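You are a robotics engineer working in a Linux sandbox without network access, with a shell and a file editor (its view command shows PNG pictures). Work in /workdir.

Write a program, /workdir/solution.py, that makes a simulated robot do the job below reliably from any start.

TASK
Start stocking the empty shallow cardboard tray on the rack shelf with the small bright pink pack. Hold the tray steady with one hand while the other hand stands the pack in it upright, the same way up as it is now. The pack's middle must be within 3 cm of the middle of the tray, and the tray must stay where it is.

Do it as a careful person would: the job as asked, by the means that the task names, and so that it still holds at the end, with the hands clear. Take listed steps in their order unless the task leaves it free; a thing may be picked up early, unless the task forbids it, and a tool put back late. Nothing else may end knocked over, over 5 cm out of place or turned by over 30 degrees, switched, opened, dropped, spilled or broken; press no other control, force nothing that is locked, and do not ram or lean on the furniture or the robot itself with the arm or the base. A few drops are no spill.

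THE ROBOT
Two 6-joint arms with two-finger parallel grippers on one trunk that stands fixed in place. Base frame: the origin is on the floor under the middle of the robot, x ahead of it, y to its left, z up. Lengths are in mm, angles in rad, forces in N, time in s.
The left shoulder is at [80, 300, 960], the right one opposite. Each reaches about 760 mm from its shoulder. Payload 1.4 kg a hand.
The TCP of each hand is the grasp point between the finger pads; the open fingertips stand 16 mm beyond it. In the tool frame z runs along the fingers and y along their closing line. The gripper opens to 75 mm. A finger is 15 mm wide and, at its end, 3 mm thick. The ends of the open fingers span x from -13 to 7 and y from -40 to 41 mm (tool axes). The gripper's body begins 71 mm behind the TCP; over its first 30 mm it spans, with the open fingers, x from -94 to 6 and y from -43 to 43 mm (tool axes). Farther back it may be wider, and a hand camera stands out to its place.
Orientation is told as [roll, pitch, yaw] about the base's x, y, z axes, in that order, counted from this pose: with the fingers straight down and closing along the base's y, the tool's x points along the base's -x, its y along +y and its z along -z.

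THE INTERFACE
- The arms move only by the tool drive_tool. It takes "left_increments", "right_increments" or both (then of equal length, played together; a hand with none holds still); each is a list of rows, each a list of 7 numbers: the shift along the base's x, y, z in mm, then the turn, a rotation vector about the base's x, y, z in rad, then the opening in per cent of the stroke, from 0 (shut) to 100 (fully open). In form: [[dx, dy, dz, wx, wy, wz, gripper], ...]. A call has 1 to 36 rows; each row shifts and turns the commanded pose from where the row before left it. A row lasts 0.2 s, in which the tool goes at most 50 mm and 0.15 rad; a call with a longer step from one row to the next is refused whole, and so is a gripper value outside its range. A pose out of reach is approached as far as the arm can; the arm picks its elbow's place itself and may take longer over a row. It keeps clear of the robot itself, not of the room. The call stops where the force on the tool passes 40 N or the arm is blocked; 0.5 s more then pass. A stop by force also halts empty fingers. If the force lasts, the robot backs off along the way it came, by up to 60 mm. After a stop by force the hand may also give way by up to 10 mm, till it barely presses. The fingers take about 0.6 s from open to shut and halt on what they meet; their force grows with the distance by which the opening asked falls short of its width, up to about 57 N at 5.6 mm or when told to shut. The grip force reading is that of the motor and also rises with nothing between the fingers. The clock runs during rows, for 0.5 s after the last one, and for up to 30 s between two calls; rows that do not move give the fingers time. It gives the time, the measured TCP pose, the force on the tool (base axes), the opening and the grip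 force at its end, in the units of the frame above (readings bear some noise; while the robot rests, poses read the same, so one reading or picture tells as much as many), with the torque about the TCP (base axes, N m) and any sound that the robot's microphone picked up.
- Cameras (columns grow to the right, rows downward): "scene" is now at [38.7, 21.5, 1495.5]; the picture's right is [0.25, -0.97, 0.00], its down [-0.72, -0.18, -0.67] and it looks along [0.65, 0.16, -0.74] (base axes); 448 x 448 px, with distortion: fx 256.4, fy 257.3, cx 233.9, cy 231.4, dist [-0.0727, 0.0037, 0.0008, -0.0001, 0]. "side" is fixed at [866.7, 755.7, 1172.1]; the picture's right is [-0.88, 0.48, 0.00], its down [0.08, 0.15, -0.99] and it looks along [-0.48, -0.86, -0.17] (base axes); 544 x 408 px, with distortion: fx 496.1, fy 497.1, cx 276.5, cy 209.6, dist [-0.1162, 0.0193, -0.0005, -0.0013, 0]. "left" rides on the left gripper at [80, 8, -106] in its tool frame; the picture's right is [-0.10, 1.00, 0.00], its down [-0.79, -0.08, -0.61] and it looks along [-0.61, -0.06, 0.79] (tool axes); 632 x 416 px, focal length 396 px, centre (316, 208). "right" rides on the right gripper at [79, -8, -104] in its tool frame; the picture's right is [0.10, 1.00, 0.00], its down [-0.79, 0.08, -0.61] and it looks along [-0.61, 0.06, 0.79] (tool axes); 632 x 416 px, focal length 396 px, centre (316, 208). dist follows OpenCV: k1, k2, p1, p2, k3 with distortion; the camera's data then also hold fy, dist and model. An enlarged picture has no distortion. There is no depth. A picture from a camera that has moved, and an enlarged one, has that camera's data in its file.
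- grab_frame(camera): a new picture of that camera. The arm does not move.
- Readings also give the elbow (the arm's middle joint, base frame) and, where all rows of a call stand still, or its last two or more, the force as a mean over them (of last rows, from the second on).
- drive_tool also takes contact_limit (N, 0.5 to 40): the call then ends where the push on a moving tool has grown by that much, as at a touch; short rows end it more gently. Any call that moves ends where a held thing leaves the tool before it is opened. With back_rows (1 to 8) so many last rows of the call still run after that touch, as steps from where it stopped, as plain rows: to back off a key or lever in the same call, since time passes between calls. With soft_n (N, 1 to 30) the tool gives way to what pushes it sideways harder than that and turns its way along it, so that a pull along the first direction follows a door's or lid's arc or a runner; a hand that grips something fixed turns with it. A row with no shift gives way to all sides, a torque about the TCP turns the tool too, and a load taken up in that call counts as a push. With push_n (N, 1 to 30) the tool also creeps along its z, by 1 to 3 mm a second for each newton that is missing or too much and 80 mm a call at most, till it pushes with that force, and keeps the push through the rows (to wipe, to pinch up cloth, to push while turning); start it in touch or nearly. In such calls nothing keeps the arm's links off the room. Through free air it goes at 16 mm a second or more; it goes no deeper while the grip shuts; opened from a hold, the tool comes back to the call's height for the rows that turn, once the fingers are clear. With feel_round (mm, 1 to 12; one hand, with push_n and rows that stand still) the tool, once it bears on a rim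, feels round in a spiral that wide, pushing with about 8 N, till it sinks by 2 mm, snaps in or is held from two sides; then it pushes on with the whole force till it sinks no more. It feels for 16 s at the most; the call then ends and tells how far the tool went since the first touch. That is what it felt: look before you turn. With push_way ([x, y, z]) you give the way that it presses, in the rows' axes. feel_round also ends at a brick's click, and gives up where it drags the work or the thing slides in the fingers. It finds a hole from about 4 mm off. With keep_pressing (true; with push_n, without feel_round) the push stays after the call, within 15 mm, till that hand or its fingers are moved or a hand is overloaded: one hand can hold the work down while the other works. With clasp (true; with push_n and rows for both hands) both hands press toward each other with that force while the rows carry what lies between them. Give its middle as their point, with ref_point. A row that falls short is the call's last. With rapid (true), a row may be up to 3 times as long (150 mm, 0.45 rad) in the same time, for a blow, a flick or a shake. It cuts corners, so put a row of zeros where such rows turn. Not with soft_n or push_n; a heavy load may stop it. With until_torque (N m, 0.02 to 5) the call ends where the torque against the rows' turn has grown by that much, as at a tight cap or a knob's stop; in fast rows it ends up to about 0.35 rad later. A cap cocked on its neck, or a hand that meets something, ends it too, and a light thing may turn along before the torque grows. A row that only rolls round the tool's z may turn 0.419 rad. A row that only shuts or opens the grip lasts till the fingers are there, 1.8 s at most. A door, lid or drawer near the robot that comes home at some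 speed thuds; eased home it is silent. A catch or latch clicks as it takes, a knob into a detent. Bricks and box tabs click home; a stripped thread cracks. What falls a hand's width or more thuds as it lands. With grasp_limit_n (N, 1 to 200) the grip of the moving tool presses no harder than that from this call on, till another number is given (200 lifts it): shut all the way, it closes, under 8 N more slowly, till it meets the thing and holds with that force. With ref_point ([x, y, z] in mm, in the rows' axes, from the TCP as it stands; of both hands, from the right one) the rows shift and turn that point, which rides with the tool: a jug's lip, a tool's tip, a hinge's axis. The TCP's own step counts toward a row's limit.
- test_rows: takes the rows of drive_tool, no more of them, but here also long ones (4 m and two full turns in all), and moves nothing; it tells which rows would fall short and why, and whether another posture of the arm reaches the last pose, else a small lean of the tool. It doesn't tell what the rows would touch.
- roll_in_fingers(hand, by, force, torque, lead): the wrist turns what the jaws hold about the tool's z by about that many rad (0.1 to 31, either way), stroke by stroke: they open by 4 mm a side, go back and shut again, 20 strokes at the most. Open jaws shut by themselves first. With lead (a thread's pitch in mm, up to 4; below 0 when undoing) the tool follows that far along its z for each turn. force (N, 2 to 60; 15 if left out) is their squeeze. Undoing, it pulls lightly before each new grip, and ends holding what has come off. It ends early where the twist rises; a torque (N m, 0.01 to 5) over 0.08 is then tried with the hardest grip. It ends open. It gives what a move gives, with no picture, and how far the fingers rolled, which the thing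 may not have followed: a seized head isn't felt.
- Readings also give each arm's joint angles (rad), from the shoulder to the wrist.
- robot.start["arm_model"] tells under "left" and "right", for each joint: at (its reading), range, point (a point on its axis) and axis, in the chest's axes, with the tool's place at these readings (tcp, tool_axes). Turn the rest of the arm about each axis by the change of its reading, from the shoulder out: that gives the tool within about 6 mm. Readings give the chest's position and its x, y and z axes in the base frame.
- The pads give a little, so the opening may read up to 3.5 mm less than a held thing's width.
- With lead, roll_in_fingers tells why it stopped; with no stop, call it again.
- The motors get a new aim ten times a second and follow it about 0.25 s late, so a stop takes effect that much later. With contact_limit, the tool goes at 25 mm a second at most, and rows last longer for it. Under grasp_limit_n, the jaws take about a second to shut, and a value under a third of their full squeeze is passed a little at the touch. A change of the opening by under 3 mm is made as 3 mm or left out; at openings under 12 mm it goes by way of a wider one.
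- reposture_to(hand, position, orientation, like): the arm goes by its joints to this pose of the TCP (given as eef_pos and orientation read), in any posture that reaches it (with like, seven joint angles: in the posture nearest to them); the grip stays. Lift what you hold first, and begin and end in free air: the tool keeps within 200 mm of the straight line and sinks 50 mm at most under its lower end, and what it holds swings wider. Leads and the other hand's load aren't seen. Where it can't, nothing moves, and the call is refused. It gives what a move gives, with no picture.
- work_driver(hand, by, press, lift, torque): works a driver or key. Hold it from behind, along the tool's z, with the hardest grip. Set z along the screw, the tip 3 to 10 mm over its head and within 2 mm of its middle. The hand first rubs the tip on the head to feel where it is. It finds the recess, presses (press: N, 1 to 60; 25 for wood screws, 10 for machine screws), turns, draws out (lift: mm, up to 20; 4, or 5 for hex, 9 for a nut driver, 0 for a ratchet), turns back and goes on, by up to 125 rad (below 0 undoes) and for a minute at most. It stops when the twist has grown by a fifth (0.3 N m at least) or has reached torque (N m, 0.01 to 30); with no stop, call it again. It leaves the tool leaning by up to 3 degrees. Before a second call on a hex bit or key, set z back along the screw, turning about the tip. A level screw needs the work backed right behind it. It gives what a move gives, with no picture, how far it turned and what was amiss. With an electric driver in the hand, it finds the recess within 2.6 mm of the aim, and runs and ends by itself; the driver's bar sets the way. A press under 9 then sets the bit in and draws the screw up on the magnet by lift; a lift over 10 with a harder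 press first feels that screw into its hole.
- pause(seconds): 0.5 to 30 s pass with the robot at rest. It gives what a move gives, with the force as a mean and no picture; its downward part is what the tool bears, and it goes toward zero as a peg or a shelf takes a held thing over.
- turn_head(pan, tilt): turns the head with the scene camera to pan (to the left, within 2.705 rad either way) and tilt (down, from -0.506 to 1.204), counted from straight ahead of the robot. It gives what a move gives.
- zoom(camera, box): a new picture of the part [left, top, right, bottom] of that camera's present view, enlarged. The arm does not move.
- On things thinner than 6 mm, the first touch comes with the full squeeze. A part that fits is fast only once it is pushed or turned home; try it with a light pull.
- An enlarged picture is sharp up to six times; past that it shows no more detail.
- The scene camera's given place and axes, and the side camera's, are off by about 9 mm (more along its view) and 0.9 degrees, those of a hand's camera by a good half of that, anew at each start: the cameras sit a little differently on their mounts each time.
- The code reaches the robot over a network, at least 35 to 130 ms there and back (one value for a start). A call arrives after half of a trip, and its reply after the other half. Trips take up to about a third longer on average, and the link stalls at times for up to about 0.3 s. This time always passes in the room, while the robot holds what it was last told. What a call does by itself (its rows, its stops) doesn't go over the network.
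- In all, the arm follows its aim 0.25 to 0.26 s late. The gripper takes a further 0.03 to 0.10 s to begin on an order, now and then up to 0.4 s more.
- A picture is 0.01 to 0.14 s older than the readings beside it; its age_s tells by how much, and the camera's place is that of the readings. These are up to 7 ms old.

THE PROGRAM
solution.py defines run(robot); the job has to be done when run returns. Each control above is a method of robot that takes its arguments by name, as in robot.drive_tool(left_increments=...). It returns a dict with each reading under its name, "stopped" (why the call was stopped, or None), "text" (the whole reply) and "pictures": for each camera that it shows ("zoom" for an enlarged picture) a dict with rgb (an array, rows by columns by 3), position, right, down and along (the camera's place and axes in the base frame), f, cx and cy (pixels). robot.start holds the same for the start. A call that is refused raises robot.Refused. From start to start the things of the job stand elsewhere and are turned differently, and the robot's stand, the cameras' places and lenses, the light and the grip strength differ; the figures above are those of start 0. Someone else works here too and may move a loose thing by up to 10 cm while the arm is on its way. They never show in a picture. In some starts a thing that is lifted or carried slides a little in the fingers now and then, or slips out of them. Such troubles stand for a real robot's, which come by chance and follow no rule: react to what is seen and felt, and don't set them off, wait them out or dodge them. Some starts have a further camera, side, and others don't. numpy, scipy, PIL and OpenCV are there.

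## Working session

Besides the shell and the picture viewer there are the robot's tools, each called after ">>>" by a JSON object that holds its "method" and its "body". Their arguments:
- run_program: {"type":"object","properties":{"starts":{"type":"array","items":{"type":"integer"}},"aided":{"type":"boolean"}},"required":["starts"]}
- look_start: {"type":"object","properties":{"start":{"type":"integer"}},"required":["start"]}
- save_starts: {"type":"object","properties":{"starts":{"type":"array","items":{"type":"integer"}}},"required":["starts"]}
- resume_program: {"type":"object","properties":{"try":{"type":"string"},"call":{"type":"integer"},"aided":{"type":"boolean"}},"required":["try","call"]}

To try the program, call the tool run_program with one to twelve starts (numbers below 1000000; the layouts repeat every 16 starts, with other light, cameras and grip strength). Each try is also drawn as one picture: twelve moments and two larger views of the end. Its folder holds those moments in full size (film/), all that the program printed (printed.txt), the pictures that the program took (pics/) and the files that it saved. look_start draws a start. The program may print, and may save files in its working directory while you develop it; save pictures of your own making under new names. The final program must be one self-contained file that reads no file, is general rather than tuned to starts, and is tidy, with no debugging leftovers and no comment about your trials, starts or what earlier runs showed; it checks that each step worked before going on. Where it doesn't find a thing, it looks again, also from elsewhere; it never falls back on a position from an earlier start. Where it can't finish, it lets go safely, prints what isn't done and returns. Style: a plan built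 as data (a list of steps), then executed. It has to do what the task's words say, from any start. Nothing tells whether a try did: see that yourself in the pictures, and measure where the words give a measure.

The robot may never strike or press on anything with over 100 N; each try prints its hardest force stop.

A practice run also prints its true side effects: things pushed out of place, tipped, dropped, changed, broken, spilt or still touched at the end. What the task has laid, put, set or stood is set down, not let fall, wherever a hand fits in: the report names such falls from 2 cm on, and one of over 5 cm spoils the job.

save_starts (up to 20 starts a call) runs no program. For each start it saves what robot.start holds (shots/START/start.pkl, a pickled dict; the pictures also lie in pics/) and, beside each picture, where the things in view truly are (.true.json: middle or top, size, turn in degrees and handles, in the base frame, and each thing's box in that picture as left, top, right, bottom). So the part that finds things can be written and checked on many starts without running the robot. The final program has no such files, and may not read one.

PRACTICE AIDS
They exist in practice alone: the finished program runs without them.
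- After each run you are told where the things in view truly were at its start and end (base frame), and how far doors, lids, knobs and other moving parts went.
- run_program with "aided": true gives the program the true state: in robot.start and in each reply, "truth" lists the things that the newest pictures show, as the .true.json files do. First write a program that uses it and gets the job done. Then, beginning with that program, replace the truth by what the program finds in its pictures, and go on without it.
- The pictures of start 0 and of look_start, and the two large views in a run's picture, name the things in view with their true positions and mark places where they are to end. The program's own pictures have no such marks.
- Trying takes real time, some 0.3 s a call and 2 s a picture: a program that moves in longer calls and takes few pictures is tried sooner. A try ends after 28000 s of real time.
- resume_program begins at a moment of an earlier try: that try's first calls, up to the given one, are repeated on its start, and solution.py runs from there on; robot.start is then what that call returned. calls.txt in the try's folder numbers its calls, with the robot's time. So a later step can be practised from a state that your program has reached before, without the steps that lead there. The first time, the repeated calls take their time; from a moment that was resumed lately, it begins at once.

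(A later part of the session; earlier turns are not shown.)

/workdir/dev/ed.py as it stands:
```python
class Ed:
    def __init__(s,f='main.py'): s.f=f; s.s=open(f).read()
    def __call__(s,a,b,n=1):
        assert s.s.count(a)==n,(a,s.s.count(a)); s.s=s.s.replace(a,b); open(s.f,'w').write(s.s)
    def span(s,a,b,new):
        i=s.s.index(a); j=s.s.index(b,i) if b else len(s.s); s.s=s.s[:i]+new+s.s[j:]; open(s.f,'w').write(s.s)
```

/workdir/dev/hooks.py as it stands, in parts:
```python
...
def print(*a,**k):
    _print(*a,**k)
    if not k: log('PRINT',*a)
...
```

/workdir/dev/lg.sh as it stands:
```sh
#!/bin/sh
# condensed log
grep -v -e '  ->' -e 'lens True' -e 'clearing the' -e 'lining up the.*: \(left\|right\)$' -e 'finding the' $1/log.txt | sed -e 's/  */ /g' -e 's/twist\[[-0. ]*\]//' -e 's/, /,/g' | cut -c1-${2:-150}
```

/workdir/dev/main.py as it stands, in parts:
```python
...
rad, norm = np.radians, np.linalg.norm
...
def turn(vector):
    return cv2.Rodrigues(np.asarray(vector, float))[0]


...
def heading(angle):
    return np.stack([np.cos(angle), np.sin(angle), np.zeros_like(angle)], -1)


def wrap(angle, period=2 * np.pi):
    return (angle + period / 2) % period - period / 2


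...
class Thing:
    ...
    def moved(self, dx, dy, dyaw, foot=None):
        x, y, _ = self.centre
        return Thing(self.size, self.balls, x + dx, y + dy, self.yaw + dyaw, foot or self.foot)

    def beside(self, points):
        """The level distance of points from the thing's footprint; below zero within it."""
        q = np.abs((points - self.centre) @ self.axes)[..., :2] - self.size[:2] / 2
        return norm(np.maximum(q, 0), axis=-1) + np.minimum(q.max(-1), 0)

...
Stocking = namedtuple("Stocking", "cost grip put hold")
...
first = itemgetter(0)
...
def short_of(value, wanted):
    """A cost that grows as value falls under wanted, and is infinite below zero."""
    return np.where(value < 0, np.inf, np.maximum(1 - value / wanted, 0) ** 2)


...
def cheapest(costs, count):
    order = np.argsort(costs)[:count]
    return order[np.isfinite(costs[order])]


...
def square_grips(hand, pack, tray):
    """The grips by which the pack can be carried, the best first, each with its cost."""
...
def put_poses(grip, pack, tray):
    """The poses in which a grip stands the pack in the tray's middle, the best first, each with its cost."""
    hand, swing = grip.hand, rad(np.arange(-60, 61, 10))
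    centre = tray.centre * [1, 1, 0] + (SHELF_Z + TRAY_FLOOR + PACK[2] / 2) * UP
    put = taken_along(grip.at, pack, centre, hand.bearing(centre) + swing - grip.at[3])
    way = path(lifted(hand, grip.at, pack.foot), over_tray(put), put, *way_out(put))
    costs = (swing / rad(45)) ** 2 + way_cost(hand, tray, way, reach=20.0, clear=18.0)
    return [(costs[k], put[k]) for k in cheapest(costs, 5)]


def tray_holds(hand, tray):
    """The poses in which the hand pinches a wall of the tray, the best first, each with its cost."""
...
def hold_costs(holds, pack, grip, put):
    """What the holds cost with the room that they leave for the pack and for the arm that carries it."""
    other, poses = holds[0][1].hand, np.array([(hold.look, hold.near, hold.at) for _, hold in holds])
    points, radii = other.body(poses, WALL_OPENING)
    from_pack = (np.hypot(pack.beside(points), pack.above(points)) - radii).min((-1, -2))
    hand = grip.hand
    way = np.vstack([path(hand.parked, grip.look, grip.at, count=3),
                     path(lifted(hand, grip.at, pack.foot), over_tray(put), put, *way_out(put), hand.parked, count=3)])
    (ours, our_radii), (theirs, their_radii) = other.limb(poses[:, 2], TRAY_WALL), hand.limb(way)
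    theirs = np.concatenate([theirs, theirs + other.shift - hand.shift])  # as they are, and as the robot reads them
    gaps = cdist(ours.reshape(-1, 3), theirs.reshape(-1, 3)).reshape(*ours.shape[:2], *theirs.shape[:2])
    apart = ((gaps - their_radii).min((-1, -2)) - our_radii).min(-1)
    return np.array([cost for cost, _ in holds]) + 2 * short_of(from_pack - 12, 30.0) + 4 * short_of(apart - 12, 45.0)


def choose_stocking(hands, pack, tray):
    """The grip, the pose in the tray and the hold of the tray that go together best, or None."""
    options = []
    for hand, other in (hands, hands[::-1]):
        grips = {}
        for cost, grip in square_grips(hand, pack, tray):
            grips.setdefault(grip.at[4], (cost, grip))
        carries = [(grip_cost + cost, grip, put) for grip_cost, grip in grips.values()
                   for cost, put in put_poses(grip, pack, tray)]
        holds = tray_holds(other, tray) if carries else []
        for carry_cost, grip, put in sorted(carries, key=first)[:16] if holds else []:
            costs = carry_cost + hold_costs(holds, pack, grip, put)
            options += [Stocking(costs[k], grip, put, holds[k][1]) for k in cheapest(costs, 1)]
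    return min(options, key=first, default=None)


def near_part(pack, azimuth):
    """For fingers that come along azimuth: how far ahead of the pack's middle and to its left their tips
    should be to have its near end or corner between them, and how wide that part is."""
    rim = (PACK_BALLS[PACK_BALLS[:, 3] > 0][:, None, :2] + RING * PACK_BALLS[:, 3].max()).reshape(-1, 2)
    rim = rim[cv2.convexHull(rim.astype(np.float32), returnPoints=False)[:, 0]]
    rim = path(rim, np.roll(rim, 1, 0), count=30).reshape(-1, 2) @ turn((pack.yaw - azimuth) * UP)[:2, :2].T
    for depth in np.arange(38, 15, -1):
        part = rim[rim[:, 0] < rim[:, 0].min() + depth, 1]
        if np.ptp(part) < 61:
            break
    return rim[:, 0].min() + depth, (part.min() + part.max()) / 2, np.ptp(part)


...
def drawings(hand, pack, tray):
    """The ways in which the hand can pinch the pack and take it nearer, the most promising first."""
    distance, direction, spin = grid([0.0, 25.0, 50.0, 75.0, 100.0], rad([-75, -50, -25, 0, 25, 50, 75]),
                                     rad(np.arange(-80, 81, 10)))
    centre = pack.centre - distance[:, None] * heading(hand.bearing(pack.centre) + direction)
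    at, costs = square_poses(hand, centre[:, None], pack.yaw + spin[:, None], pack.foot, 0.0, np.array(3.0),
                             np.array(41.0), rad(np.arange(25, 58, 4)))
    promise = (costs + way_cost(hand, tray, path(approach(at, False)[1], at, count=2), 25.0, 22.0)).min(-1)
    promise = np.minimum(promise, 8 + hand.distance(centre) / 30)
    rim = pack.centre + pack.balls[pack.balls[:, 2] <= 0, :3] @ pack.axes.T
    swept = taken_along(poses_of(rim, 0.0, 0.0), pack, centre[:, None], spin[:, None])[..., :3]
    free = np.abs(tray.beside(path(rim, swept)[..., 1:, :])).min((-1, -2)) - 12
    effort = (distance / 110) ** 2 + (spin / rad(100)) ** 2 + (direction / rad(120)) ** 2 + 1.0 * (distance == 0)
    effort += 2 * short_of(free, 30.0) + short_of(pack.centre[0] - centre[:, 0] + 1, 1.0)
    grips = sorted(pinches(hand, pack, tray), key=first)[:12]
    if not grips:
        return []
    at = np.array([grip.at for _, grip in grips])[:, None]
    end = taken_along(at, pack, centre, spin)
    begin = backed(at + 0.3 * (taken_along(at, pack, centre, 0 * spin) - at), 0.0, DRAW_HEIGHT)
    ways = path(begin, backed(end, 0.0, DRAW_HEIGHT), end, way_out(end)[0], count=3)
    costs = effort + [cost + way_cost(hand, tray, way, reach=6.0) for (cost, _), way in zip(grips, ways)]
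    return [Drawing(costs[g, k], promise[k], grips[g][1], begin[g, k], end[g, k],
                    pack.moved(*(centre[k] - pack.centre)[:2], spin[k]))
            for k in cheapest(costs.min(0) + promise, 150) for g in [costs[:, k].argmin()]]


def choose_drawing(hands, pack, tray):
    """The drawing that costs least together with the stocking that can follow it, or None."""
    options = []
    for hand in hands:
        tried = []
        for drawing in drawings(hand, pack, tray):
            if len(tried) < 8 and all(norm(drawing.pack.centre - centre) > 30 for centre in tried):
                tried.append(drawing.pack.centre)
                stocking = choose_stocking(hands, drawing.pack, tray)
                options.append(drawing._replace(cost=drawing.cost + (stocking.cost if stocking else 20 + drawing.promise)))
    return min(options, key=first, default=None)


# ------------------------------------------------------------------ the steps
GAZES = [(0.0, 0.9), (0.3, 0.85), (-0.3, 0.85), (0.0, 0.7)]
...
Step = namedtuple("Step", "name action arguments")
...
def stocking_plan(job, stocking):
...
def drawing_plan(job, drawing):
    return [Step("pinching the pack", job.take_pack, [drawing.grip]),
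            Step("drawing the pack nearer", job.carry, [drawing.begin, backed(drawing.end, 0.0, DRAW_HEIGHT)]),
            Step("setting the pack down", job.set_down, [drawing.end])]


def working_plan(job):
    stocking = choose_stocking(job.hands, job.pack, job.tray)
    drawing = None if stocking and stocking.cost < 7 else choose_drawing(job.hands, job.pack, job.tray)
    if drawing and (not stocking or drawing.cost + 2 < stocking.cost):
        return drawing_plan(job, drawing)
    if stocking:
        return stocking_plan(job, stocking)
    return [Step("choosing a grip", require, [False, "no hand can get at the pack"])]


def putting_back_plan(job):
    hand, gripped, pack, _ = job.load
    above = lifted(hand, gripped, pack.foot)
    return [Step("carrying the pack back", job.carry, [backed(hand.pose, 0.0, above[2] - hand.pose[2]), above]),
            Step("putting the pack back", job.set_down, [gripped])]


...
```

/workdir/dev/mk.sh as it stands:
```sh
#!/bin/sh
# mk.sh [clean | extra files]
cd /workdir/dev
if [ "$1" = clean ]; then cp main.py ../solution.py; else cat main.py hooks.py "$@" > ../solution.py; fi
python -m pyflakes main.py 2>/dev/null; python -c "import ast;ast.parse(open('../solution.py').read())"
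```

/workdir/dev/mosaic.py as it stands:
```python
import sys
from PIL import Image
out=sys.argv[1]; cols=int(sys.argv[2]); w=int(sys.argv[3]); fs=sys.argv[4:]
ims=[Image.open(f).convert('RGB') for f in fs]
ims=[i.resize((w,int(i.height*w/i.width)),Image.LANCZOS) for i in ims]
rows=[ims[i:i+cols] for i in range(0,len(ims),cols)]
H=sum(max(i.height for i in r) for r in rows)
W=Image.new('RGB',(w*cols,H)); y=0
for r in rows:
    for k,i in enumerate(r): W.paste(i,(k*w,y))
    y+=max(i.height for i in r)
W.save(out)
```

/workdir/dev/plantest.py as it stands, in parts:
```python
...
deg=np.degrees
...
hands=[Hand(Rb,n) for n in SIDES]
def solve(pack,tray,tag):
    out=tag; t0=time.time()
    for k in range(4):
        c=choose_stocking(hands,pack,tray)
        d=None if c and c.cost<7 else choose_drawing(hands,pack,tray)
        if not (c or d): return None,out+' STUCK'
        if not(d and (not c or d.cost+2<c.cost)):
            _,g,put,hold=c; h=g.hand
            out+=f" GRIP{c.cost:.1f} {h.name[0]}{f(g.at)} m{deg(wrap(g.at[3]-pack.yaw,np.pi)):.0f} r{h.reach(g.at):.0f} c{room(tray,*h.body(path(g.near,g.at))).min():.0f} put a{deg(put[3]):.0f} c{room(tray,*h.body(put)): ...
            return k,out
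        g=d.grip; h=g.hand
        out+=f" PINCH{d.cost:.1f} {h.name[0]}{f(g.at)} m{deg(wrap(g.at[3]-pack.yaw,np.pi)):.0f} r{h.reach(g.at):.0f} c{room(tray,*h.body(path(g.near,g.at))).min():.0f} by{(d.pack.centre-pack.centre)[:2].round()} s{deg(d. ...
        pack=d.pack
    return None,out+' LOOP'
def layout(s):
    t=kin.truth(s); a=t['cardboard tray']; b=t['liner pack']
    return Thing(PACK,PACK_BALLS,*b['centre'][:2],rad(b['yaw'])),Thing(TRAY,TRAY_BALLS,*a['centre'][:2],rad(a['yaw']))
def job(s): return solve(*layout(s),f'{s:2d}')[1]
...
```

```bash
cd /workdir/dev; python - <<'E'
from ed import Ed
rep=Ed()
rep("return [(costs[k], put[k]) for k in cheapest(costs, 5)]","return [(costs[k], put[k]) for k in cheapest(costs, len(costs))]")
rep("hand, swing = grip.hand, rad(np.arange(-60, 61, 10))","hand, swing = grip.hand, rad(np.arange(-60, 61, 12))")
rep('''    return np.array([cost for cost, _ in holds]) + 2 * short_of(from_pack - 12, 30.0) + 4 * short_of(apart - 12, 45.0)
''','''    crowding = 2 * short_of(from_pack - 12, 30.0) + 4 * short_of(apart, 57.0) + 4 * short_of(apart, 22.0)
    return np.array([cost for cost, _ in holds]) + crowding
''')
rep.span("def choose_stocking","def near_part",'''def choose_stocking(hands, pack, tray, limit=np.inf):
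    """The grip, the pose in the tray and the hold of the tray that go together best, or None if all cost over limit."""
    carries, best = [], None
    for hand, other in (hands, hands[::-1]):
        grips = {}
        for cost, grip in square_grips(hand, pack, tray):
            grips.setdefault(grip.at[4] // rad(4), (cost, grip))
        holds = tray_holds(other, tray) if grips else []
        carries += [(grip_cost + cost, grip, put, holds) for grip_cost, grip in grips.values() if holds
                    for cost, put in put_poses(grip, pack, tray)]
    for carry_cost, grip, put, holds in sorted(carries, key=first):
        holds = [hold for hold in holds if carry_cost + first(hold) < limit]
        costs = carry_cost + hold_costs(holds, pack, grip, put) if holds else [np.inf]
        if min(costs) < limit:
            limit, best = min(costs), Stocking(min(costs), grip, put, holds[np.argmin(costs)][1])
    return best


''')
rep('''    effort += 2 * short_of(free, 30.0) + short_of(pack.centre[0] - centre[:, 0] + 1, 1.0)
''','''    on_free_shelf = (centre[:, 0] <= pack.centre[0]) & (centre[:, 0] >= min(pack.centre[0], tray.centre[0]))
    effort += 2 * short_of(free, 30.0) + np.where(on_free_shelf, 0, np.inf)
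''')
rep.span("def choose_drawing","# ------------------------------------------------------------------ the steps",'''def choose_drawing(hands, pack, tray, limit=np.inf):
    """The drawing that costs least together with the stocking that can follow it, or None if all cost over limit."""
    best = None
    for hand in hands:
        tried = []
        for drawing in drawings(hand, pack, tray):
            if len(tried) < 8 and drawing.cost < limit and all(norm(drawing.pack.centre - old) > 30 for old in tried):
                tried.append(drawing.pack.centre)
                stocking = choose_stocking(hands, drawing.pack, tray, limit - drawing.cost)
                cost = drawing.cost + (stocking.cost if stocking else 20 + drawing.promise)
                if cost < limit:
                    limit, best = cost, drawing
    return best


''')
rep.span("def working_plan","def putting_back_plan",'''def working_plan(job):
    """Stock the tray at once where that is easy, or no harder than with drawing the pack nearer first."""
    stocking = choose_stocking(job.hands, job.pack, job.tray)
    cost = stocking.cost if stocking else np.inf
    drawing = choose_drawing(job.hands, job.pack, job.tray, cost - 2) if cost > 7 else None
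    if drawing:
        return drawing_plan(job, drawing)
    if stocking:
        return stocking_plan(job, stocking)
    return [Step("choosing a grip", require, [False, "no hand can get at the pack"])]


''')
p=Ed('plantest.py')
p("d=None if c and c.cost<7 else choose_drawing(hands,pack,tray)","d=None if c and c.cost<7 else choose_drawing(hands,pack,tray,c.cost-2 if c else np.inf)")
p("if not(d and (not c or d.cost+2<c.cost)):","if not d:")
E
time python plantest.py
```

```text
47.0 62.0 76.0 
 0 GRIP3.9 r(712,-93,h40 a8 p56) m7 r7 c24 put a53 c27 HOLD(598,178,h29 a-18 p28) [0s]
 1 PINCH1.1 r(649,-12,h40 a5 p52) m26 r10 c20 by[-45. -21.] s40 GRIP1.1 r(624,-38,h40 a19 p56) m0 r68 c24 put a34 c27 HOLD(497,324,h29 a7 p23) [5s]
 2 GRIP6.8 l(593,172,h40 a5 p30) m0 r27 c24 put a-11 c24 HOLD(334,125,h28 a80 p48) [1s]
 3 GRIP4.4 l(620,-44,h40 a-29 p54) m7 r27 c19 put a-49 c27 HOLD(384,-124,h29 a-17 p28) [1s]
 4 PINCH3.9 r(658,12,h40 a54 p58) m-44 r7 c19 by[-19. -98.] s-60 GRIP1.4 r(648,-62,h40 a38 p52) m0 r36 c26 put a55 c26 HOLD(552,149,h29 a6 p23) [6s]
 5 PINCH3.8 r(688,-52,h40 a37 p56) m46 r12 c16 by[-24. -71.] s20 GRIP3.0 r(690,-111,h40 a11 p56) m0 r33 c24 put a73 c27 HOLD(474,106,h29 a-24 p28) [5s]
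 6 PINCH1.1 r(642,-105,h40 a50 p46) m-32 r15 c19 by[ -8. -24.] s-50 GRIP0.7 r(642,-104,h40 a32 p46) m0 r33 c24 put a41 c25 HOLD(504,88,h29 a-0 p18) [3s]
 7 GRIP1.9 l(590,15,h40 a-5 p44) m-7 r29 c22 put a-37 c25 HOLD(445,-142,h29 a3 p23) [1s]
 8 PINCH0.7 l(647,100,h40 a-3 p42) m-25 r10 c25 by[-19.  46.] s-30 GRIP3.6 l(648,152,h40 a-8 p46) m0 r44 c25 put a-13 c25 HOLD(382,90,h28 a84 p48) [8s]
 9 PINCH3.3 l(661,79,h40 a-62 p58) m41 r11 c19 by[-68.  73.] s40 GRIP0.5 l(598,127,h40 a-63 p46) m0 r39 c25 put a-48 c24 HOLD(448,-127,h29 a2 p23) [3s]
10 PINCH1.8 r(666,-55,h40 a6 p50) m41 r10 c26 by[-47. -18.] s30 GRIP1.1 r(644,-77,h40 a-5 p52) m0 r34 c26 put a51 c26 HOLD(427,159,h29 a16 p23) [4s]
11 GRIP3.8 r(487,-141,h40 a-43 p56) m14 r91 c24 put a62 c27 HOLD(578,140,h29 a-6 p28) [2s]
12 PINCH2.7 r(731,-107,h45 a17 p60) m-29 r8 c19 by[-72. -21.] s-10 GRIP1.1 r(680,-116,h40 a36 p54) m0 r28 c27 put a38 c27 HOLD(470,180,h29 a12 p23) [3s]
13 GRIP0.5 r(661,-133,h40 a1 p48) m0 r31 c26 put a40 c25 HOLD(528,236,h29 a-1 p23) [0s]
14 GRIP3.3 l(592,-124,h40 a-22 p56) m7 r6 c16 put a-28 c27 HOLD(430,-323,h29 a2 p23) [2s]
15 GRIP1.4 l(620,1,h40 a-22 p48) m0 r25 c26 put a-38 c23 HOLD(446,-152,h29 a5 p23) [0s]
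real	0m23.307s
user	0m42.328s
sys	0m1.595s
```

```bash
cd /workdir/dev; cat > plantest2.py <<'E'
from plantest import *
import re
MOVE=len(sys.argv)>2
def one(a):
    s,k=a; rng=np.random.default_rng(s*100+k); pack,tray=layout(s); e=rng.normal(0,7,2)
    if MOVE:
        while True:
            d=rng.uniform(40,100)*heading(rng.uniform(0,7)); q=pack.moved(*d[:2],rng.normal(0,.3))
            if tray.beside(q.centre)>50 and q.centre[0]<max(pack.centre[0]+10,725): break
        pack=q
    pack,tray=pack.moved(*e+rng.normal(0,2,2),rng.normal(0,.05)),tray.moved(*e,rng.normal(0,.01))
    for h in hands: h.shift=np.r_[e,0]+rng.normal(0,[6,8,4]); h.twist=turn(rng.normal(0,rad(2.3),3))
    n,out=solve(pack,tray,f'{s}.{k} [{pack.centre[0]:.0f},{pack.centre[1]:.0f} y{deg(wrap(pack.yaw,np.pi)):.0f}]')
    return s,n,out
if __name__=='__main__':
    from multiprocessing import Pool
    R=Pool(2).map(one,[(s,k) for s in range(16) for k in range(int(sys.argv[1]))],1)
    for s in range(16):
        print(s,' '.join(('X' if n is None else 'd'*n+re.search(r'GRIP([\d.]+)',o)[1]) for t,n,o in R if t==s))
    for t,n,o in R:
        if n is None: print(o[:200])
E
time python plantest2.py 10
```

```text
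0 d3.9 4.2 3.4 4.0 d2.5 3.0 3.8 d2.9 3.5 3.8
1 d1.1 d1.3 d2.0 d1.7 3.4 d1.2 4.2 d2.2 d1.6 5.0
2 d3.2 d1.4 6.9 3.9 d3.2 d3.3 6.1 5.1 4.1 d1.3
3 4.5 4.6 4.0 4.6 4.3 4.4 3.5 5.4 4.4 6.0
4 d1.5 d1.9 d1.4 d1.4 d2.1 d1.4 d1.8 d2.2 d1.6 d1.6
5 d2.7 d2.9 d2.5 d3.0 d2.8 d3.8 d2.9 d3.2 5.0 d2.3
6 d1.2 d0.7 d0.8 4.6 d1.0 3.0 d0.7 2.7 d0.7 d0.8
7 3.4 2.4 2.7 2.2 4.6 2.7 4.9 1.9 2.3 2.3
8 d3.6 d4.8 d4.0 d4.1 d4.0 d4.1 d3.6 d3.5 d1.4 d4.9
9 d0.5 d0.9 d0.6 d0.6 d0.9 d0.8 d0.6 d0.9 d0.5 d1.5
10 d1.2 d0.8 d1.1 d1.0 d0.9 d1.4 d1.1 d1.1 d1.1 d1.3
11 d2.2 2.5 d3.9 4.6 2.7 4.3 2.7 d6.9 3.8 d2.7
12 d1.2 d1.0 d1.4 d1.2 d1.1 d0.7 d0.9 d1.0 d1.4 d1.0
13 0.8 0.4 0.6 1.4 0.8 0.4 0.4 0.8 0.5 1.3
14 2.7 2.6 5.8 2.5 2.6 2.3 4.9 d1.4 4.2 3.8
15 1.3 1.4 1.6 1.1 3.0 1.9 1.7 1.1 1.3 1.8
real	3m56.837s
user	7m29.944s
sys	0m13.631s
```

```bash
cd /workdir/dev; ./mk.sh
nohup nice python plantest2.py 8 move > /tmp/pt2.txt 2>&1 &
```

```text
(no output)
```

>>> {"method": "run_program", "body": {"starts": [211,219,226,240,333,414,555,648,777,852,901,1234]}}

```text
start 211: the program ran to its end; ended at 89 s after 62 calls; force stops 0; side effects: none; picture: runs/027_start211/film.png
truly, at the start (base frame, mm): cardboard tray middle [443.0, 13.0, 887.0], turned 73.0 degrees; liner pack middle [630.0, -51.0, 902.0], turned 144.0 degrees; delivery tray top [443.0, 13.0, 876.0], turned 73.0 degrees; black flask flip lid middle [444.0, -404.0, 532.0], turned to 0.5 degrees (shut 0.0, open 125.0); black flask lock ring middle [413.0, -379.0, 511.0], turned to 0.0 degrees (shut 0.0, open 120.0); black flask button middle [414.0, -380.0, 504.0], slid to -0.0 (shut 0.0, open 3.0); black flask head middle [443.0, -403.0, 504.0], turned -128.0 degrees; green flask flip lid middle [442.0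, -508.0, 527.0], turned to 0.6 degrees (shut 0.0, open 125.0); green flask lock ring middle [412.0, -491.0, 507.0], turned to 0.0 degrees (shut 0.0, open 120.0); green flask button middle [413.0, -491.0, 500.0], slid to -0.0 (shut 0.0, open 3.0)
truly, at the end (base frame, mm): cardboard tray middle [442.0, 13.0, 887.0], turned 74.0 degrees; liner pack middle [441.0, 15.0, 907.0]; delivery tray top [442.0, 13.0, 876.0], turned 74.0 degrees
truly, parts that move: black flask flip lid turns from 0 (shut) to 125 (open) degrees: 0.5 at the start, 0.5 to 0.5 on the way, 0.5 at the end; black flask lock ring turns from 0 (shut) to 120 (open) degrees: 0 at the start, 0 to 0 on the way, 0 at the end; black flask button slides from 0 (shut) to 3 (open) mm: -0 at the start, -0 to -0 on the way, -0 at the end; green flask flip lid turns from 0 (shut) to 125 (open) degrees: 0.6 at the start, 0.6 to 0.6 on the way, 0.6 at the end; green flask lock ring turns from 0 (shut) to 120 (open) degrees: 0 at the start, 0 to 0 on the way, 0 at the end; green flask button slides from 0 (shut) to 3 (open) mm: -0 at the start, -0 to -0 on the way, -0 at the end; soap pump slides from 0 (shut) to 13 (open) mm: -0 at the start, -0 to -0 on the way, -0 at the end
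Done: the pack stands in the middle of the tray.

start 219: the program ran to its end; ended at 90 s after 62 calls; force stops 0; side effects: none; picture: runs/027_start219/film.png
truly, at the start (base frame, mm): cardboard tray middle [530.0, 66.0, 887.0], turned -6.0 degrees; liner pack middle [489.0, -144.0, 902.0], turned 123.0 degrees; delivery tray top [530.0, 66.0, 876.0], turned -6.0 degrees; black flask flip lid middle [444.0, -404.0, 532.0], turned to 0.5 degrees (shut 0.0, open 125.0); black flask lock ring middle [413.0, -379.0, 511.0], turned to 0.0 degrees (shut 0.0, open 120.0); black flask button middle [414.0, -380.0, 504.0], slid to -0.0 (shut 0.0, open 3.0); black flask head middle [443.0, -403.0, 504.0], turned -128.0 degrees; green flask flip lid middle [442.0, -508.0, 527.0], turned to 0.6 degrees (shut 0.0, open 125.0); green flask lock ring middle [412.0, -491.0, 507.0], turned to 0.0 degrees (shut 0.0, open 120.0); green flask button middle [413.0, -491.0, 500.0], slid to -0.0 (shut 0.0, open 3.0)
truly, at the end (base frame, mm): cardboard tray middle [530.0, 66.0, 887.0], turned -6.0 degrees; liner pack middle [538.0, 62.0, 907.0]; delivery tray top [530.0, 66.0, 876.0], turned -6.0 degrees
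truly, parts that move: black flask flip lid turns from 0 (shut) to 125 (open) degrees: 0.5 at the start, 0.5 to 0.5 on the way, 0.5 at the end; black flask lock ring turns from 0 (shut) to 120 (open) degrees: 0 at the start, 0 to 0 on the way, 0 at the end; black flask button slides from 0 (shut) to 3 (open) mm: -0 at the start, -0 to -0 on the way, -0 at the end; green flask flip lid turns from 0 (shut) to 125 (open) degrees: 0.6 at the start, 0.6 to 0.6 on the way, 0.6 at the end; green flask lock ring turns from 0 (shut) to 120 (open) degrees: 0 at the start, 0 to 0 on the way, 0 at the end; green flask button slides from 0 (shut) to 3 (open) mm: -0 at the start, -0 to -0 on the way, -0 at the end
Done: the pack stands in the middle of the tray.

start 226: the program ran to its end; ended at 133 s after 89 calls; force stops 0; side effects: none; picture: runs/027_start226/film.png
truly, at the start (base frame, mm): cardboard tray middle [432.0, 230.0, 887.0], turned -100.0 degrees; liner pack middle [596.0, 172.0, 902.0], turned -175.0 degrees; delivery tray top [432.0, 230.0, 876.0], turned -100.0 degrees
truly, at the end (base frame, mm): cardboard tray middle [434.0, 229.0, 887.0], turned -100.0 degrees; liner pack middle [428.0, 230.0, 907.0]; delivery tray top [434.0, 229.0, 876.0], turned -100.0 degrees
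truly, parts that move: soap pump slides from 0 (shut) to 13 (open) mm: -0 at the start, -0 to -0 on the way, -0 at the end
Done: the pack stands in the middle of the tray.

start 240: the program ran to its end; ended at 86 s after 62 calls; force stops 0; side effects: none; picture: runs/027_start240/film.png
truly, at the start (base frame, mm): cardboard tray middle [536.0, 116.0, 887.0], turned -18.0 degrees; liner pack middle [715.0, -93.0, 902.0], turned 1.0 degrees; delivery tray top [536.0, 116.0, 876.0], turned -18.0 degrees; black flask flip lid middle [494.0, -404.0, 532.0], turned to 0.5 degrees (shut 0.0, open 125.0); black flask lock ring middle [463.0, -379.0, 511.0], turned to 0.0 degrees (shut 0.0, open 120.0); black flask button middle [464.0, -380.0, 504.0], slid to -0.0 (shut 0.0, open 3.0); black flask head middle [493.0, -403.0, 504.0], turned -128.0 degrees
truly, at the end (base frame, mm): cardboard tray middle [536.0, 117.0, 887.0], turned -19.0 degrees; liner pack middle [533.0, 107.0, 907.0]; delivery tray top [536.0, 117.0, 876.0], turned -19.0 degrees
truly, parts that move: black flask flip lid turns from 0 (shut) to 125 (open) degrees: 0.5 at the start, 0.5 to 0.5 on the way, 0.5 at the end; black flask lock ring turns from 0 (shut) to 120 (open) degrees: 0 at the start, 0 to 0 on the way, 0 at the end; black flask button slides from 0 (shut) to 3 (open) mm: -0 at the start, -0 to -0 on the way, -0 at the end
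Done: the pack stands in the middle of the tray.

start 333: the program ran to its end; ended at 96 s after 69 calls; force stops 0; side effects: none; picture: runs/027_start333/film.png
truly, at the start (base frame, mm): cardboard tray middle [525.0, 88.0, 887.0], turned 89.0 degrees; liner pack middle [664.0, -133.0, 902.0], turned -179.0 degrees; delivery tray top [525.0, 88.0, 876.0], turned 89.0 degrees; black flask flip lid middle [444.0, -404.0, 532.0], turned to 0.5 degrees (shut 0.0, open 125.0); black flask lock ring middle [413.0, -379.0, 511.0], turned to 0.0 degrees (shut 0.0, open 120.0); black flask button middle [414.0, -380.0, 504.0], slid to -0.0 (shut 0.0, open 3.0); black flask head middle [443.0, -403.0, 504.0], turned -128.0 degrees; green flask flip lid middle [442.0, -508.0, 527.0], turned to 0.6 degrees (shut 0.0, open 125.0); green flask lock ring middle [412.0, -491.0, 507.0], turned to 0.0 degrees (shut 0.0, open 120.0); green flask button middle [413.0, -491.0, 500.0], slid to -0.0 (shut 0.0, open 3.0)
truly, at the end (base frame, mm): cardboard tray middle [525.0, 88.0, 887.0], turned 89.0 degrees; liner pack middle [526.0, 82.0, 907.0]; delivery tray top [525.0, 88.0, 876.0], turned 89.0 degrees
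truly, parts that move: black flask flip lid turns from 0 (shut) to 125 (open) degrees: 0.5 at the start, 0.5 to 0.5 on the way, 0.5 at the end; black flask lock ring turns from 0 (shut) to 120 (open) degrees: 0 at the start, 0 to 0 on the way, 0 at the end; black flask button slides from 0 (shut) to 3 (open) mm: -0 at the start, -0 to -0 on the way, -0 at the end; green flask flip lid turns from 0 (shut) to 125 (open) degrees: 0.6 at the start, 0.6 to 0.6 on the way, 0.6 at the end; green flask lock ring turns from 0 (shut) to 120 (open) degrees: 0 at the start, 0 to 0 on the way, 0 at the end; green flask button slides from 0 (shut) to 3 (open) mm: -0 at the start, -0 to -0 on the way, -0 at the end; bench scale tare button slides from 0 (shut) to 2 (open) mm: -0 at the start, -0 to -0 on the way, -0 at the end
Done: the pack stands in the middle of the tray.

start 414: the program ran to its end; ended at 138 s after 93 calls; force stops 0; side effects: none; picture: runs/027_start414/film.png
truly, at the start (base frame, mm): cardboard tray middle [425.0, -175.0, 887.0], turned 92.0 degrees; liner pack middle [595.0, -125.0, 902.0], turned -29.0 degrees; delivery tray top [425.0, -175.0, 876.0], turned 92.0 degrees; black flask flip lid middle [394.0, -404.0, 532.0], turned to 0.5 degrees (shut 0.0, open 125.0); black flask lock ring middle [363.0, -379.0, 511.0], turned to 0.0 degrees (shut 0.0, open 120.0); black flask button middle [364.0, -380.0, 504.0], slid to -0.0 (shut 0.0, open 3.0); green flask flip lid middle [392.0, -508.0, 527.0], turned to 0.6 degrees (shut 0.0, open 125.0); black flask head middle [393.0, -403.0, 504.0], turned -128.0 degrees; green flask lock ring middle [362.0, -491.0, 507.0], turned to 0.0 degrees (shut 0.0, open 120.0); green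 flask button middle [363.0, -491.0, 500.0], slid to -0.0 (shut 0.0, open 3.0); green flask head middle [392.0, -508.0, 500.0], turned -120.0 degrees
truly, at the end (base frame, mm): cardboard tray middle [423.0, -174.0, 887.0], turned 93.0 degrees; liner pack middle [421.0, -174.0, 907.0]; delivery tray top [423.0, -174.0, 876.0], turned 93.0 degrees
truly, parts that move: black flask flip lid turns from 0 (shut) to 125 (open) degrees: 0.5 at the start, 0.5 to 0.5 on the way, 0.5 at the end; black flask lock ring turns from 0 (shut) to 120 (open) degrees: 0 at the start, 0 to 0 on the way, 0 at the end; black flask button slides from 0 (shut) to 3 (open) mm: -0 at the start, -0 to -0 on the way, -0 at the end; green flask flip lid turns from 0 (shut) to 125 (open) degrees: 0.6 at the start, 0.6 to 0.6 on the way, 0.6 at the end; green flask lock ring turns from 0 (shut) to 120 (open) degrees: 0 at the start, 0 to 0 on the way, 0 at the end; green flask button slides from 0 (shut) to 3 (open) mm: -0 at the start, -0 to -0 on the way, -0 at the end; bench scale tare button slides from 0 (shut) to 2 (open) mm: -0 at the start, -0 to -0 on the way, -0 at the end
Done: the pack stands in the middle of the tray.

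start 555: the program ran to its end; ended at 95 s after 66 calls; force stops 0; side effects: none; picture: runs/027_start555/film.png
truly, at the start (base frame, mm): cardboard tray middle [530.0, 66.0, 887.0], turned -6.0 degrees; liner pack middle [489.0, -144.0, 902.0], turned 123.0 degrees; delivery tray top [530.0, 66.0, 876.0], turned -6.0 degrees; black flask flip lid middle [444.0, -404.0, 532.0], turned to 0.5 degrees (shut 0.0, open 125.0); black flask lock ring middle [413.0, -379.0, 511.0], turned to 0.0 degrees (shut 0.0, open 120.0); black flask button middle [414.0, -380.0, 504.0], slid to -0.0 (shut 0.0, open 3.0); black flask head middle [443.0, -403.0, 504.0], turned -128.0 degrees; green flask flip lid middle [442.0, -508.0, 527.0], turned to 0.6 degrees (shut 0.0, open 125.0); green flask lock ring middle [412.0, -491.0, 507.0], turned to 0.0 degrees (shut 0.0, open 120.0); green flask button middle [413.0, -491.0, 500.0], slid to -0.0 (shut 0.0, open 3.0)
truly, at the end (base frame, mm): cardboard tray middle [530.0, 67.0, 887.0], turned -6.0 degrees; liner pack middle [536.0, 60.0, 907.0]; delivery tray top [530.0, 67.0, 876.0], turned -6.0 degrees
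truly, parts that move: black flask flip lid turns from 0 (shut) to 125 (open) degrees: 0.5 at the start, 0.5 to 0.5 on the way, 0.5 at the end; black flask lock ring turns from 0 (shut) to 120 (open) degrees: 0 at the start, 0 to 0 on the way, 0 at the end; black flask button slides from 0 (shut) to 3 (open) mm: -0 at the start, -0 to -0 on the way, -0 at the end; green flask flip lid turns from 0 (shut) to 125 (open) degrees: 0.6 at the start, 0.6 to 0.6 on the way, 0.6 at the end; green flask lock ring turns from 0 (shut) to 120 (open) degrees: 0 at the start, 0 to 0 on the way, 0 at the end; green flask button slides from 0 (shut) to 3 (open) mm: -0 at the start, -0 to -0 on the way, -0 at the end
Done: the pack stands in the middle of the tray.

start 648: the program ran to its end; ended at 139 s after 88 calls; force stops 0; side effects: none; picture: runs/027_start648/film.png
truly, at the start (base frame, mm): cardboard tray middle [473.0, 201.0, 887.0], turned -96.0 degrees; liner pack middle [670.0, 105.0, 902.0], turned 22.0 degrees; delivery tray top [473.0, 201.0, 876.0], turned -96.0 degrees; black flask flip lid middle [444.0, -354.0, 532.0], turned to 0.5 degrees (shut 0.0, open 125.0); black flask lock ring middle [413.0, -329.0, 511.0], turned to 0.0 degrees (shut 0.0, open 120.0); black flask button middle [414.0, -330.0, 504.0], slid to -0.0 (shut 0.0, open 3.0); black flask head middle [443.0, -353.0, 504.0], turned -128.0 degrees; green flask flip lid middle [442.0, -458.0, 527.0], turned to 0.6 degrees (shut 0.0, open 125.0); green flask lock ring middle [412.0, -441.0, 507.0], turned to 0.0 degrees (shut 0.0, open 120.0); green flask button middle [413.0, -441.0, 500.0], slid to -0.0 (shut 0.0, open 3.0); green flask head middle [442.0, -458.0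, 500.0], turned -120.0 degrees
truly, at the end (base frame, mm): cardboard tray middle [474.0, 200.0, 887.0], turned -97.0 degrees; liner pack middle [464.0, 194.0, 907.0]; delivery tray top [474.0, 200.0, 876.0], turned -97.0 degrees
truly, parts that move: black flask flip lid turns from 0 (shut) to 125 (open) degrees: 0.5 at the start, 0.5 to 0.5 on the way, 0.5 at the end; black flask lock ring turns from 0 (shut) to 120 (open) degrees: 0 at the start, 0 to 0 on the way, 0 at the end; black flask button slides from 0 (shut) to 3 (open) mm: -0 at the start, -0 to -0 on the way, -0 at the end; green flask flip lid turns from 0 (shut) to 125 (open) degrees: 0.6 at the start, 0.6 to 0.6 on the way, 0.6 at the end; green flask lock ring turns from 0 (shut) to 120 (open) degrees: 0 at the start, 0 to 0 on the way, 0 at the end; green flask button slides from 0 (shut) to 3 (open) mm: -0 at the start, -0 to -0 on the way, -0 at the end; soap pump slides from 0 (shut) to 13 (open) mm: -0 at the start, -0 to -0 on the way, -0 at the end
Done: the pack stands in the middle of the tray.

start 777: the program ran to its end; ended at 181 s after 113 calls; force stops 0; side effects: none; picture: runs/027_start777/film.png
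truly, at the start (base frame, mm): cardboard tray middle [443.0, 21.0, 887.0], turned 92.0 degrees; liner pack middle [667.0, 51.0, 902.0], turned -103.0 degrees; delivery tray top [443.0, 21.0, 876.0], turned 92.0 degrees; black flask flip lid middle [444.0, -404.0, 532.0], turned to 0.5 degrees (shut 0.0, open 125.0); black flask lock ring middle [413.0, -379.0, 511.0], turned to 0.0 degrees (shut 0.0, open 120.0); black flask button middle [414.0, -380.0, 504.0], slid to -0.0 (shut 0.0, open 3.0); black flask head middle [443.0, -403.0, 504.0], turned -128.0 degrees; green flask flip lid middle [442.0, -508.0, 527.0], turned to 0.6 degrees (shut 0.0, open 125.0); green flask lock ring middle [412.0, -491.0, 507.0], turned to 0.0 degrees (shut 0.0, open 120.0); green flask button middle [413.0, -491.0, 500.0], slid to -0.0 (shut 0.0, open 3.0)
truly, at the end (base frame, mm): cardboard tray middle [444.0, 20.0, 887.0], turned 92.0 degrees; liner pack middle [439.0, 25.0, 907.0]; delivery tray top [444.0, 20.0, 876.0], turned 92.0 degrees
truly, parts that move: black flask flip lid turns from 0 (shut) to 125 (open) degrees: 0.5 at the start, 0.5 to 0.5 on the way, 0.5 at the end; black flask lock ring turns from 0 (shut) to 120 (open) degrees: 0 at the start, 0 to 0 on the way, 0 at the end; black flask button slides from 0 (shut) to 3 (open) mm: -0 at the start, -0 to -0 on the way, -0 at the end; green flask flip lid turns from 0 (shut) to 125 (open) degrees: 0.6 at the start, 0.6 to 0.6 on the way, 0.6 at the end; green flask lock ring turns from 0 (shut) to 120 (open) degrees: 0 at the start, 0 to 0 on the way, 0 at the end; green flask button slides from 0 (shut) to 3 (open) mm: -0 at the start, -0 to -0 on the way, -0 at the end; soap pump slides from 0 (shut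) to 13 (open) mm: -0 at the start, -0 to -0 on the way, -0 at the end
Trouble in pinching the pack: the pack is not where it was.
Done: the pack stands in the middle of the tray.

start 852: the program ran to its end; ended at 148 s after 92 calls; force stops 0; side effects: none; picture: runs/027_start852/film.png
truly, at the start (base frame, mm): cardboard tray middle [441.0, 58.0, 887.0], turned -174.0 degrees; liner pack middle [669.0, 38.0, 902.0], turned -82.0 degrees; delivery tray top [441.0, 58.0, 876.0], turned -174.0 degrees
truly, at the end (base frame, mm): cardboard tray middle [440.0, 59.0, 887.0], turned -174.0 degrees; liner pack middle [444.0, 54.0, 907.0]; delivery tray top [440.0, 59.0, 876.0], turned -174.0 degrees
truly, parts that move: soap pump slides from 0 (shut) to 13 (open) mm: -0 at the start, -0 to -0 on the way, -0 at the end
Trouble in pinching the pack: the pack is not where it was.
Done: the pack stands in the middle of the tray.

start 901: the program ran to its end; ended at 136 s after 89 calls; force stops 0; side effects: none; picture: runs/027_start901/film.png
truly, at the start (base frame, mm): cardboard tray middle [479.0, 18.0, 887.0], turned 156.0 degrees; liner pack middle [717.0, -39.0, 902.0], turned -9.0 degrees; delivery tray top [479.0, 18.0, 876.0], turned 156.0 degrees; black flask flip lid middle [444.0, -454.0, 532.0], turned to 0.5 degrees (shut 0.0, open 125.0); black flask lock ring middle [413.0, -429.0, 511.0], turned to 0.0 degrees (shut 0.0, open 120.0); black flask button middle [414.0, -430.0, 504.0], slid to -0.0 (shut 0.0, open 3.0); black flask head middle [443.0, -453.0, 504.0], turned -128.0 degrees
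truly, at the end (base frame, mm): cardboard tray middle [480.0, 19.0, 887.0], turned 156.0 degrees; liner pack middle [481.0, 19.0, 907.0]; delivery tray top [480.0, 19.0, 876.0], turned 156.0 degrees
truly, parts that move: black flask flip lid turns from 0 (shut) to 125 (open) degrees: 0.5 at the start, 0.5 to 0.5 on the way, 0.5 at the end; black flask lock ring turns from 0 (shut) to 120 (open) degrees: 0 at the start, 0 to 0 on the way, 0 at the end; black flask button slides from 0 (shut) to 3 (open) mm: -0 at the start, -0 to -0 on the way, -0 at the end; soap pump slides from 0 (shut) to 13 (open) mm: -0 at the start, -0 to -0 on the way, -0 at the end
Done: the pack stands in the middle of the tray.

start 1234: the program ran to its end; ended at 127 s after 84 calls; force stops 0; side effects: none; picture: runs/027_start1234/film.png
truly, at the start (base frame, mm): cardboard tray middle [432.0, 230.0, 887.0], turned -100.0 degrees; liner pack middle [596.0, 172.0, 902.0], turned -175.0 degrees; delivery tray top [432.0, 230.0, 876.0], turned -100.0 degrees
truly, at the end (base frame, mm): cardboard tray middle [431.0, 230.0, 887.0], turned -100.0 degrees; liner pack middle [428.0, 235.0, 907.0]; delivery tray top [431.0, 230.0, 876.0], turned -100.0 degrees
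truly, parts that move: soap pump slides from 0 (shut) to 13 (open) mm: -0 at the start, -0 to -0 on the way, -0 at the end
Done: the pack stands in the middle of the tray.
```

```bash
cd /workdir; for s in 777 852; do echo == $s; dev/lg.sh runs/027_start$s 150 | grep -v -e 'settle err' -e '^ c[0-9]' | head -22; done; cat /tmp/pt2.txt; pgrep -af plantest2 | head -2
```

```text
== 777
 survey tray [460,16,887 y-88] pack [688,45,902 y78] 
 #9 match tray met0.99 shift[18.9 6.5 2.8] twist[ 3. 1.6 -1.9] y-88 
 #12 match tray met0.99 shift[ 9.6 -11.7 3.6] twist[-0.9 0.8 -0.8] y-88 
#13 pinching the pack: left at(682,73,h40 az-62 p56) o43
 #15 match pack met0.91 shift[ -2.4 -3.4 -21.2]  y78 
 #19 match pack met0.96 shift[13.5 -3.9 12.1]  y78 
PRINT Trouble in pinching the pack: the pack is not where it was.
 survey tray [460,16,887 y-88] pack [688,45,902 y79] 
 #26 match tray met0.99 shift[ 1.9 3. 19.7] twist[ 0.1 -0.2 -0. ] y-88 
 #29 match tray met0.99 shift[-0.2 -0.1 -0.7] twist[-0.1 -0.1 -0. ] y-88 
#30 pinching the pack: left at(676,69,h40 az-52 p50) o42
 #32 match pack met0.94 shift[ 8. -6.8 -2.8]  y79 
 #39 match pack met0.95 shift[ 2.4 2. -6. ]  y79 
 #47 match pack met0.97 shift[-1.1 2. -0.6]  y79 
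 !! 50 stopped in row 2 (left hand): the held thing left the tool; the commanded pose is now the measured one
 #51 grip left (np.float64(42.463626400569694),) 41.4 F 3.3 (677,70,h40 az-52 p50) 
 #52 match pack met0.98 shift[-2.7 5.4 1.1]  y83 
#52 drawing the pack nearer: (662,75,h47 az-52 p50) (615,65,h47 az8 p50)
 #57 match pack met0.96 shift[-1.7 4.3 1.5]  y83 
 #60 match pack met0.96 shift[-5.9 0.1 1.5]  y-38 
#60 setting the pack down: (615,65,h40 az8 p50)
 #63 grip left (75.0,) 75.0 F 0.0 (610,65,h39 az8 p50) 
== 852
 survey tray [440,70,887 y6] pack [670,50,902 y-82] 
 #7 match tray met0.99 shift[-2. 21.6 4. ] twist[ 1.6 0.5 -1.3] y6 
 #10 match tray met0.98 shift[-4.7 2.5 -3.7] twist[ 0.2 0.1 -0.8] y6 
#11 pinching the pack: right at(656,26,h40 az50 p58) o42
 #13 match pack met0.96 shift[ 2.5 4.5 -5.2]  y-82 
 #16 match pack met0.83 shift[-1.2 1.1 0.9]  y-82 
 #29 match pack met0.83 shift[13.5 7.7 4.5]  y-82 
PRINT Trouble in pinching the pack: the pack is not where it was.
 survey tray [440,70,887 y6] pack [655,50,902 y-73] 
 #35 match tray met0.99 shift[-0.5 -0.4 -0.4] twist[ 0.3 -0.2 0. ] y6 
 #38 match tray met0.98 shift[-1.4 -5.2 4. ] twist[-0.2 -0.1 -0.1] y6 
#39 holding the tray: right at(298,4,h29 az96 p33) o2
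 #40 grip right (44.0,) 45.1 F 0.1 (245,-448,h137 az-39 p18) 
 #42 match tray met0.97 shift[ 1.4 2.6 -1. ] twist[-0.8 -0.7 -0.4] y6 
 #46 match tray met0.97 shift[ 2.1 1.3 -0.7] twist[-0. 0.2 0.2] y6 
 #52 match tray met0.99 shift[0.6 1.6 1.1] twist[-0.1 0.1 0.2] y6 
 #53 grip right (1.5,) 2.6 F 10.5 (298,6,h28 az96 p33) 
 #54 match tray met0.99 shift[ 1.7 -0.5 -0.1] twist[0.2 0.4 0.3] y6 
#54 taking the pack: left at(651,61,h45 az-59 p54) o42
 #56 match pack met0.99 shift[ 3.7 0.6 -1.5]  y-73 
 #62 match pack met0.99 shift[ 2.3 -3. -7.4]  y-73 
 #67 match pack met0.99 shift[ 0.3 2.6 -0.3]  y-73 
0 2.5 3.5 2.6 3.1 2.2 4.2 4.2 d3.3
1 d4.0 2.2 d7.8 d1.0 d1.1 3.1 2.7 d1.2
2 7.6 0.8 d1.7 3.2 3.2 4.0 3.9 5.8
3 2.0 d0.4 0.9 1.6 2.6 0.6 1.6 d0.9
4 d3.2 d5.5 7.0 d2.8 d3.4 d2.5 d1.3 d1.7
5 d2.5 5.2 d2.8 2.3 4.7 d2.3 d2.9 5.0
6 d0.7 d1.3 d0.8 d1.0 5.7 d1.5 d2.2 2.8
7 2.2 3.4 3.8 0.9 3.8 0.9 1.8 2.1
8 d1.2 d2.2 d3.0 d2.3 d3.6 d1.5 8.0 d3.1
9 d0.6 d1.1 1.6 d1.1 d0.5 d0.5 d0.8 d0.4
10 d0.7 d1.2 3.8 d1.0 2.8 2.7 4.9 5.5
11 4.5 2.7 3.8 2.8 1.4 3.9 2.2 d2.2
12 d1.6 d1.4 d2.7 d1.2 2.7 X 1.0 2.2
13 4.7 1.8 0.6 1.5 1.1 1.2 0.4 0.5
14 2.2 d3.4 0.4 1.6 4.2 0.4 5.2 4.9
15 3.0 2.9 d0.4 5.1 6.8 3.3 1.7 3.1
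12.5 [746,5 y66] STUCK
```

```bash
cd /workdir; sed -n '/^#11 /,/PRINT/p' runs/027_start852/log.txt | cut -c1-140; python dev/mosaic.py dev/m.png 3 500 runs/027_start777/fit_015.jpg runs/027_start777/fit_019.jpg runs/027_start777/fit_032.jpg runs/027_start852/fit_013.jpg runs/027_start852/fit_016.jpg runs/027_start852/fit_029.jpg
```

```text
#11 pinching the pack: right at(656,26,h40 az50 p58) o42
      #13 match pack met0.96 shift[ 2.5  4.5 -5.2] twist[0. 0. 0.] y-82 
        -> right [-1.2  6.1 -8.7] [ 0.2  0.1 -0.8]
      #15 settle err [ 0.7  2.8 -0.7] [ 0.3 -0.1]
      #16 match pack met0.83 shift[-1.2  1.1  0.9] twist[0. 0. 0.] y-82 
        -> right [-2.4  7.2 -7.7] [ 0.2  0.1 -0.8]
      #21 settle err [ 0.8 -0.9  1.4] [ 0. -0.]
      #28 settle err [-0.6 -0.7 -5.9] [-0.  -0.6]
      #29 match pack met0.83 shift[13.5  7.7  4.5] twist[0. 0. 0.] y-82 
PRINT Trouble in pinching the pack: the pack is not where it was.
```

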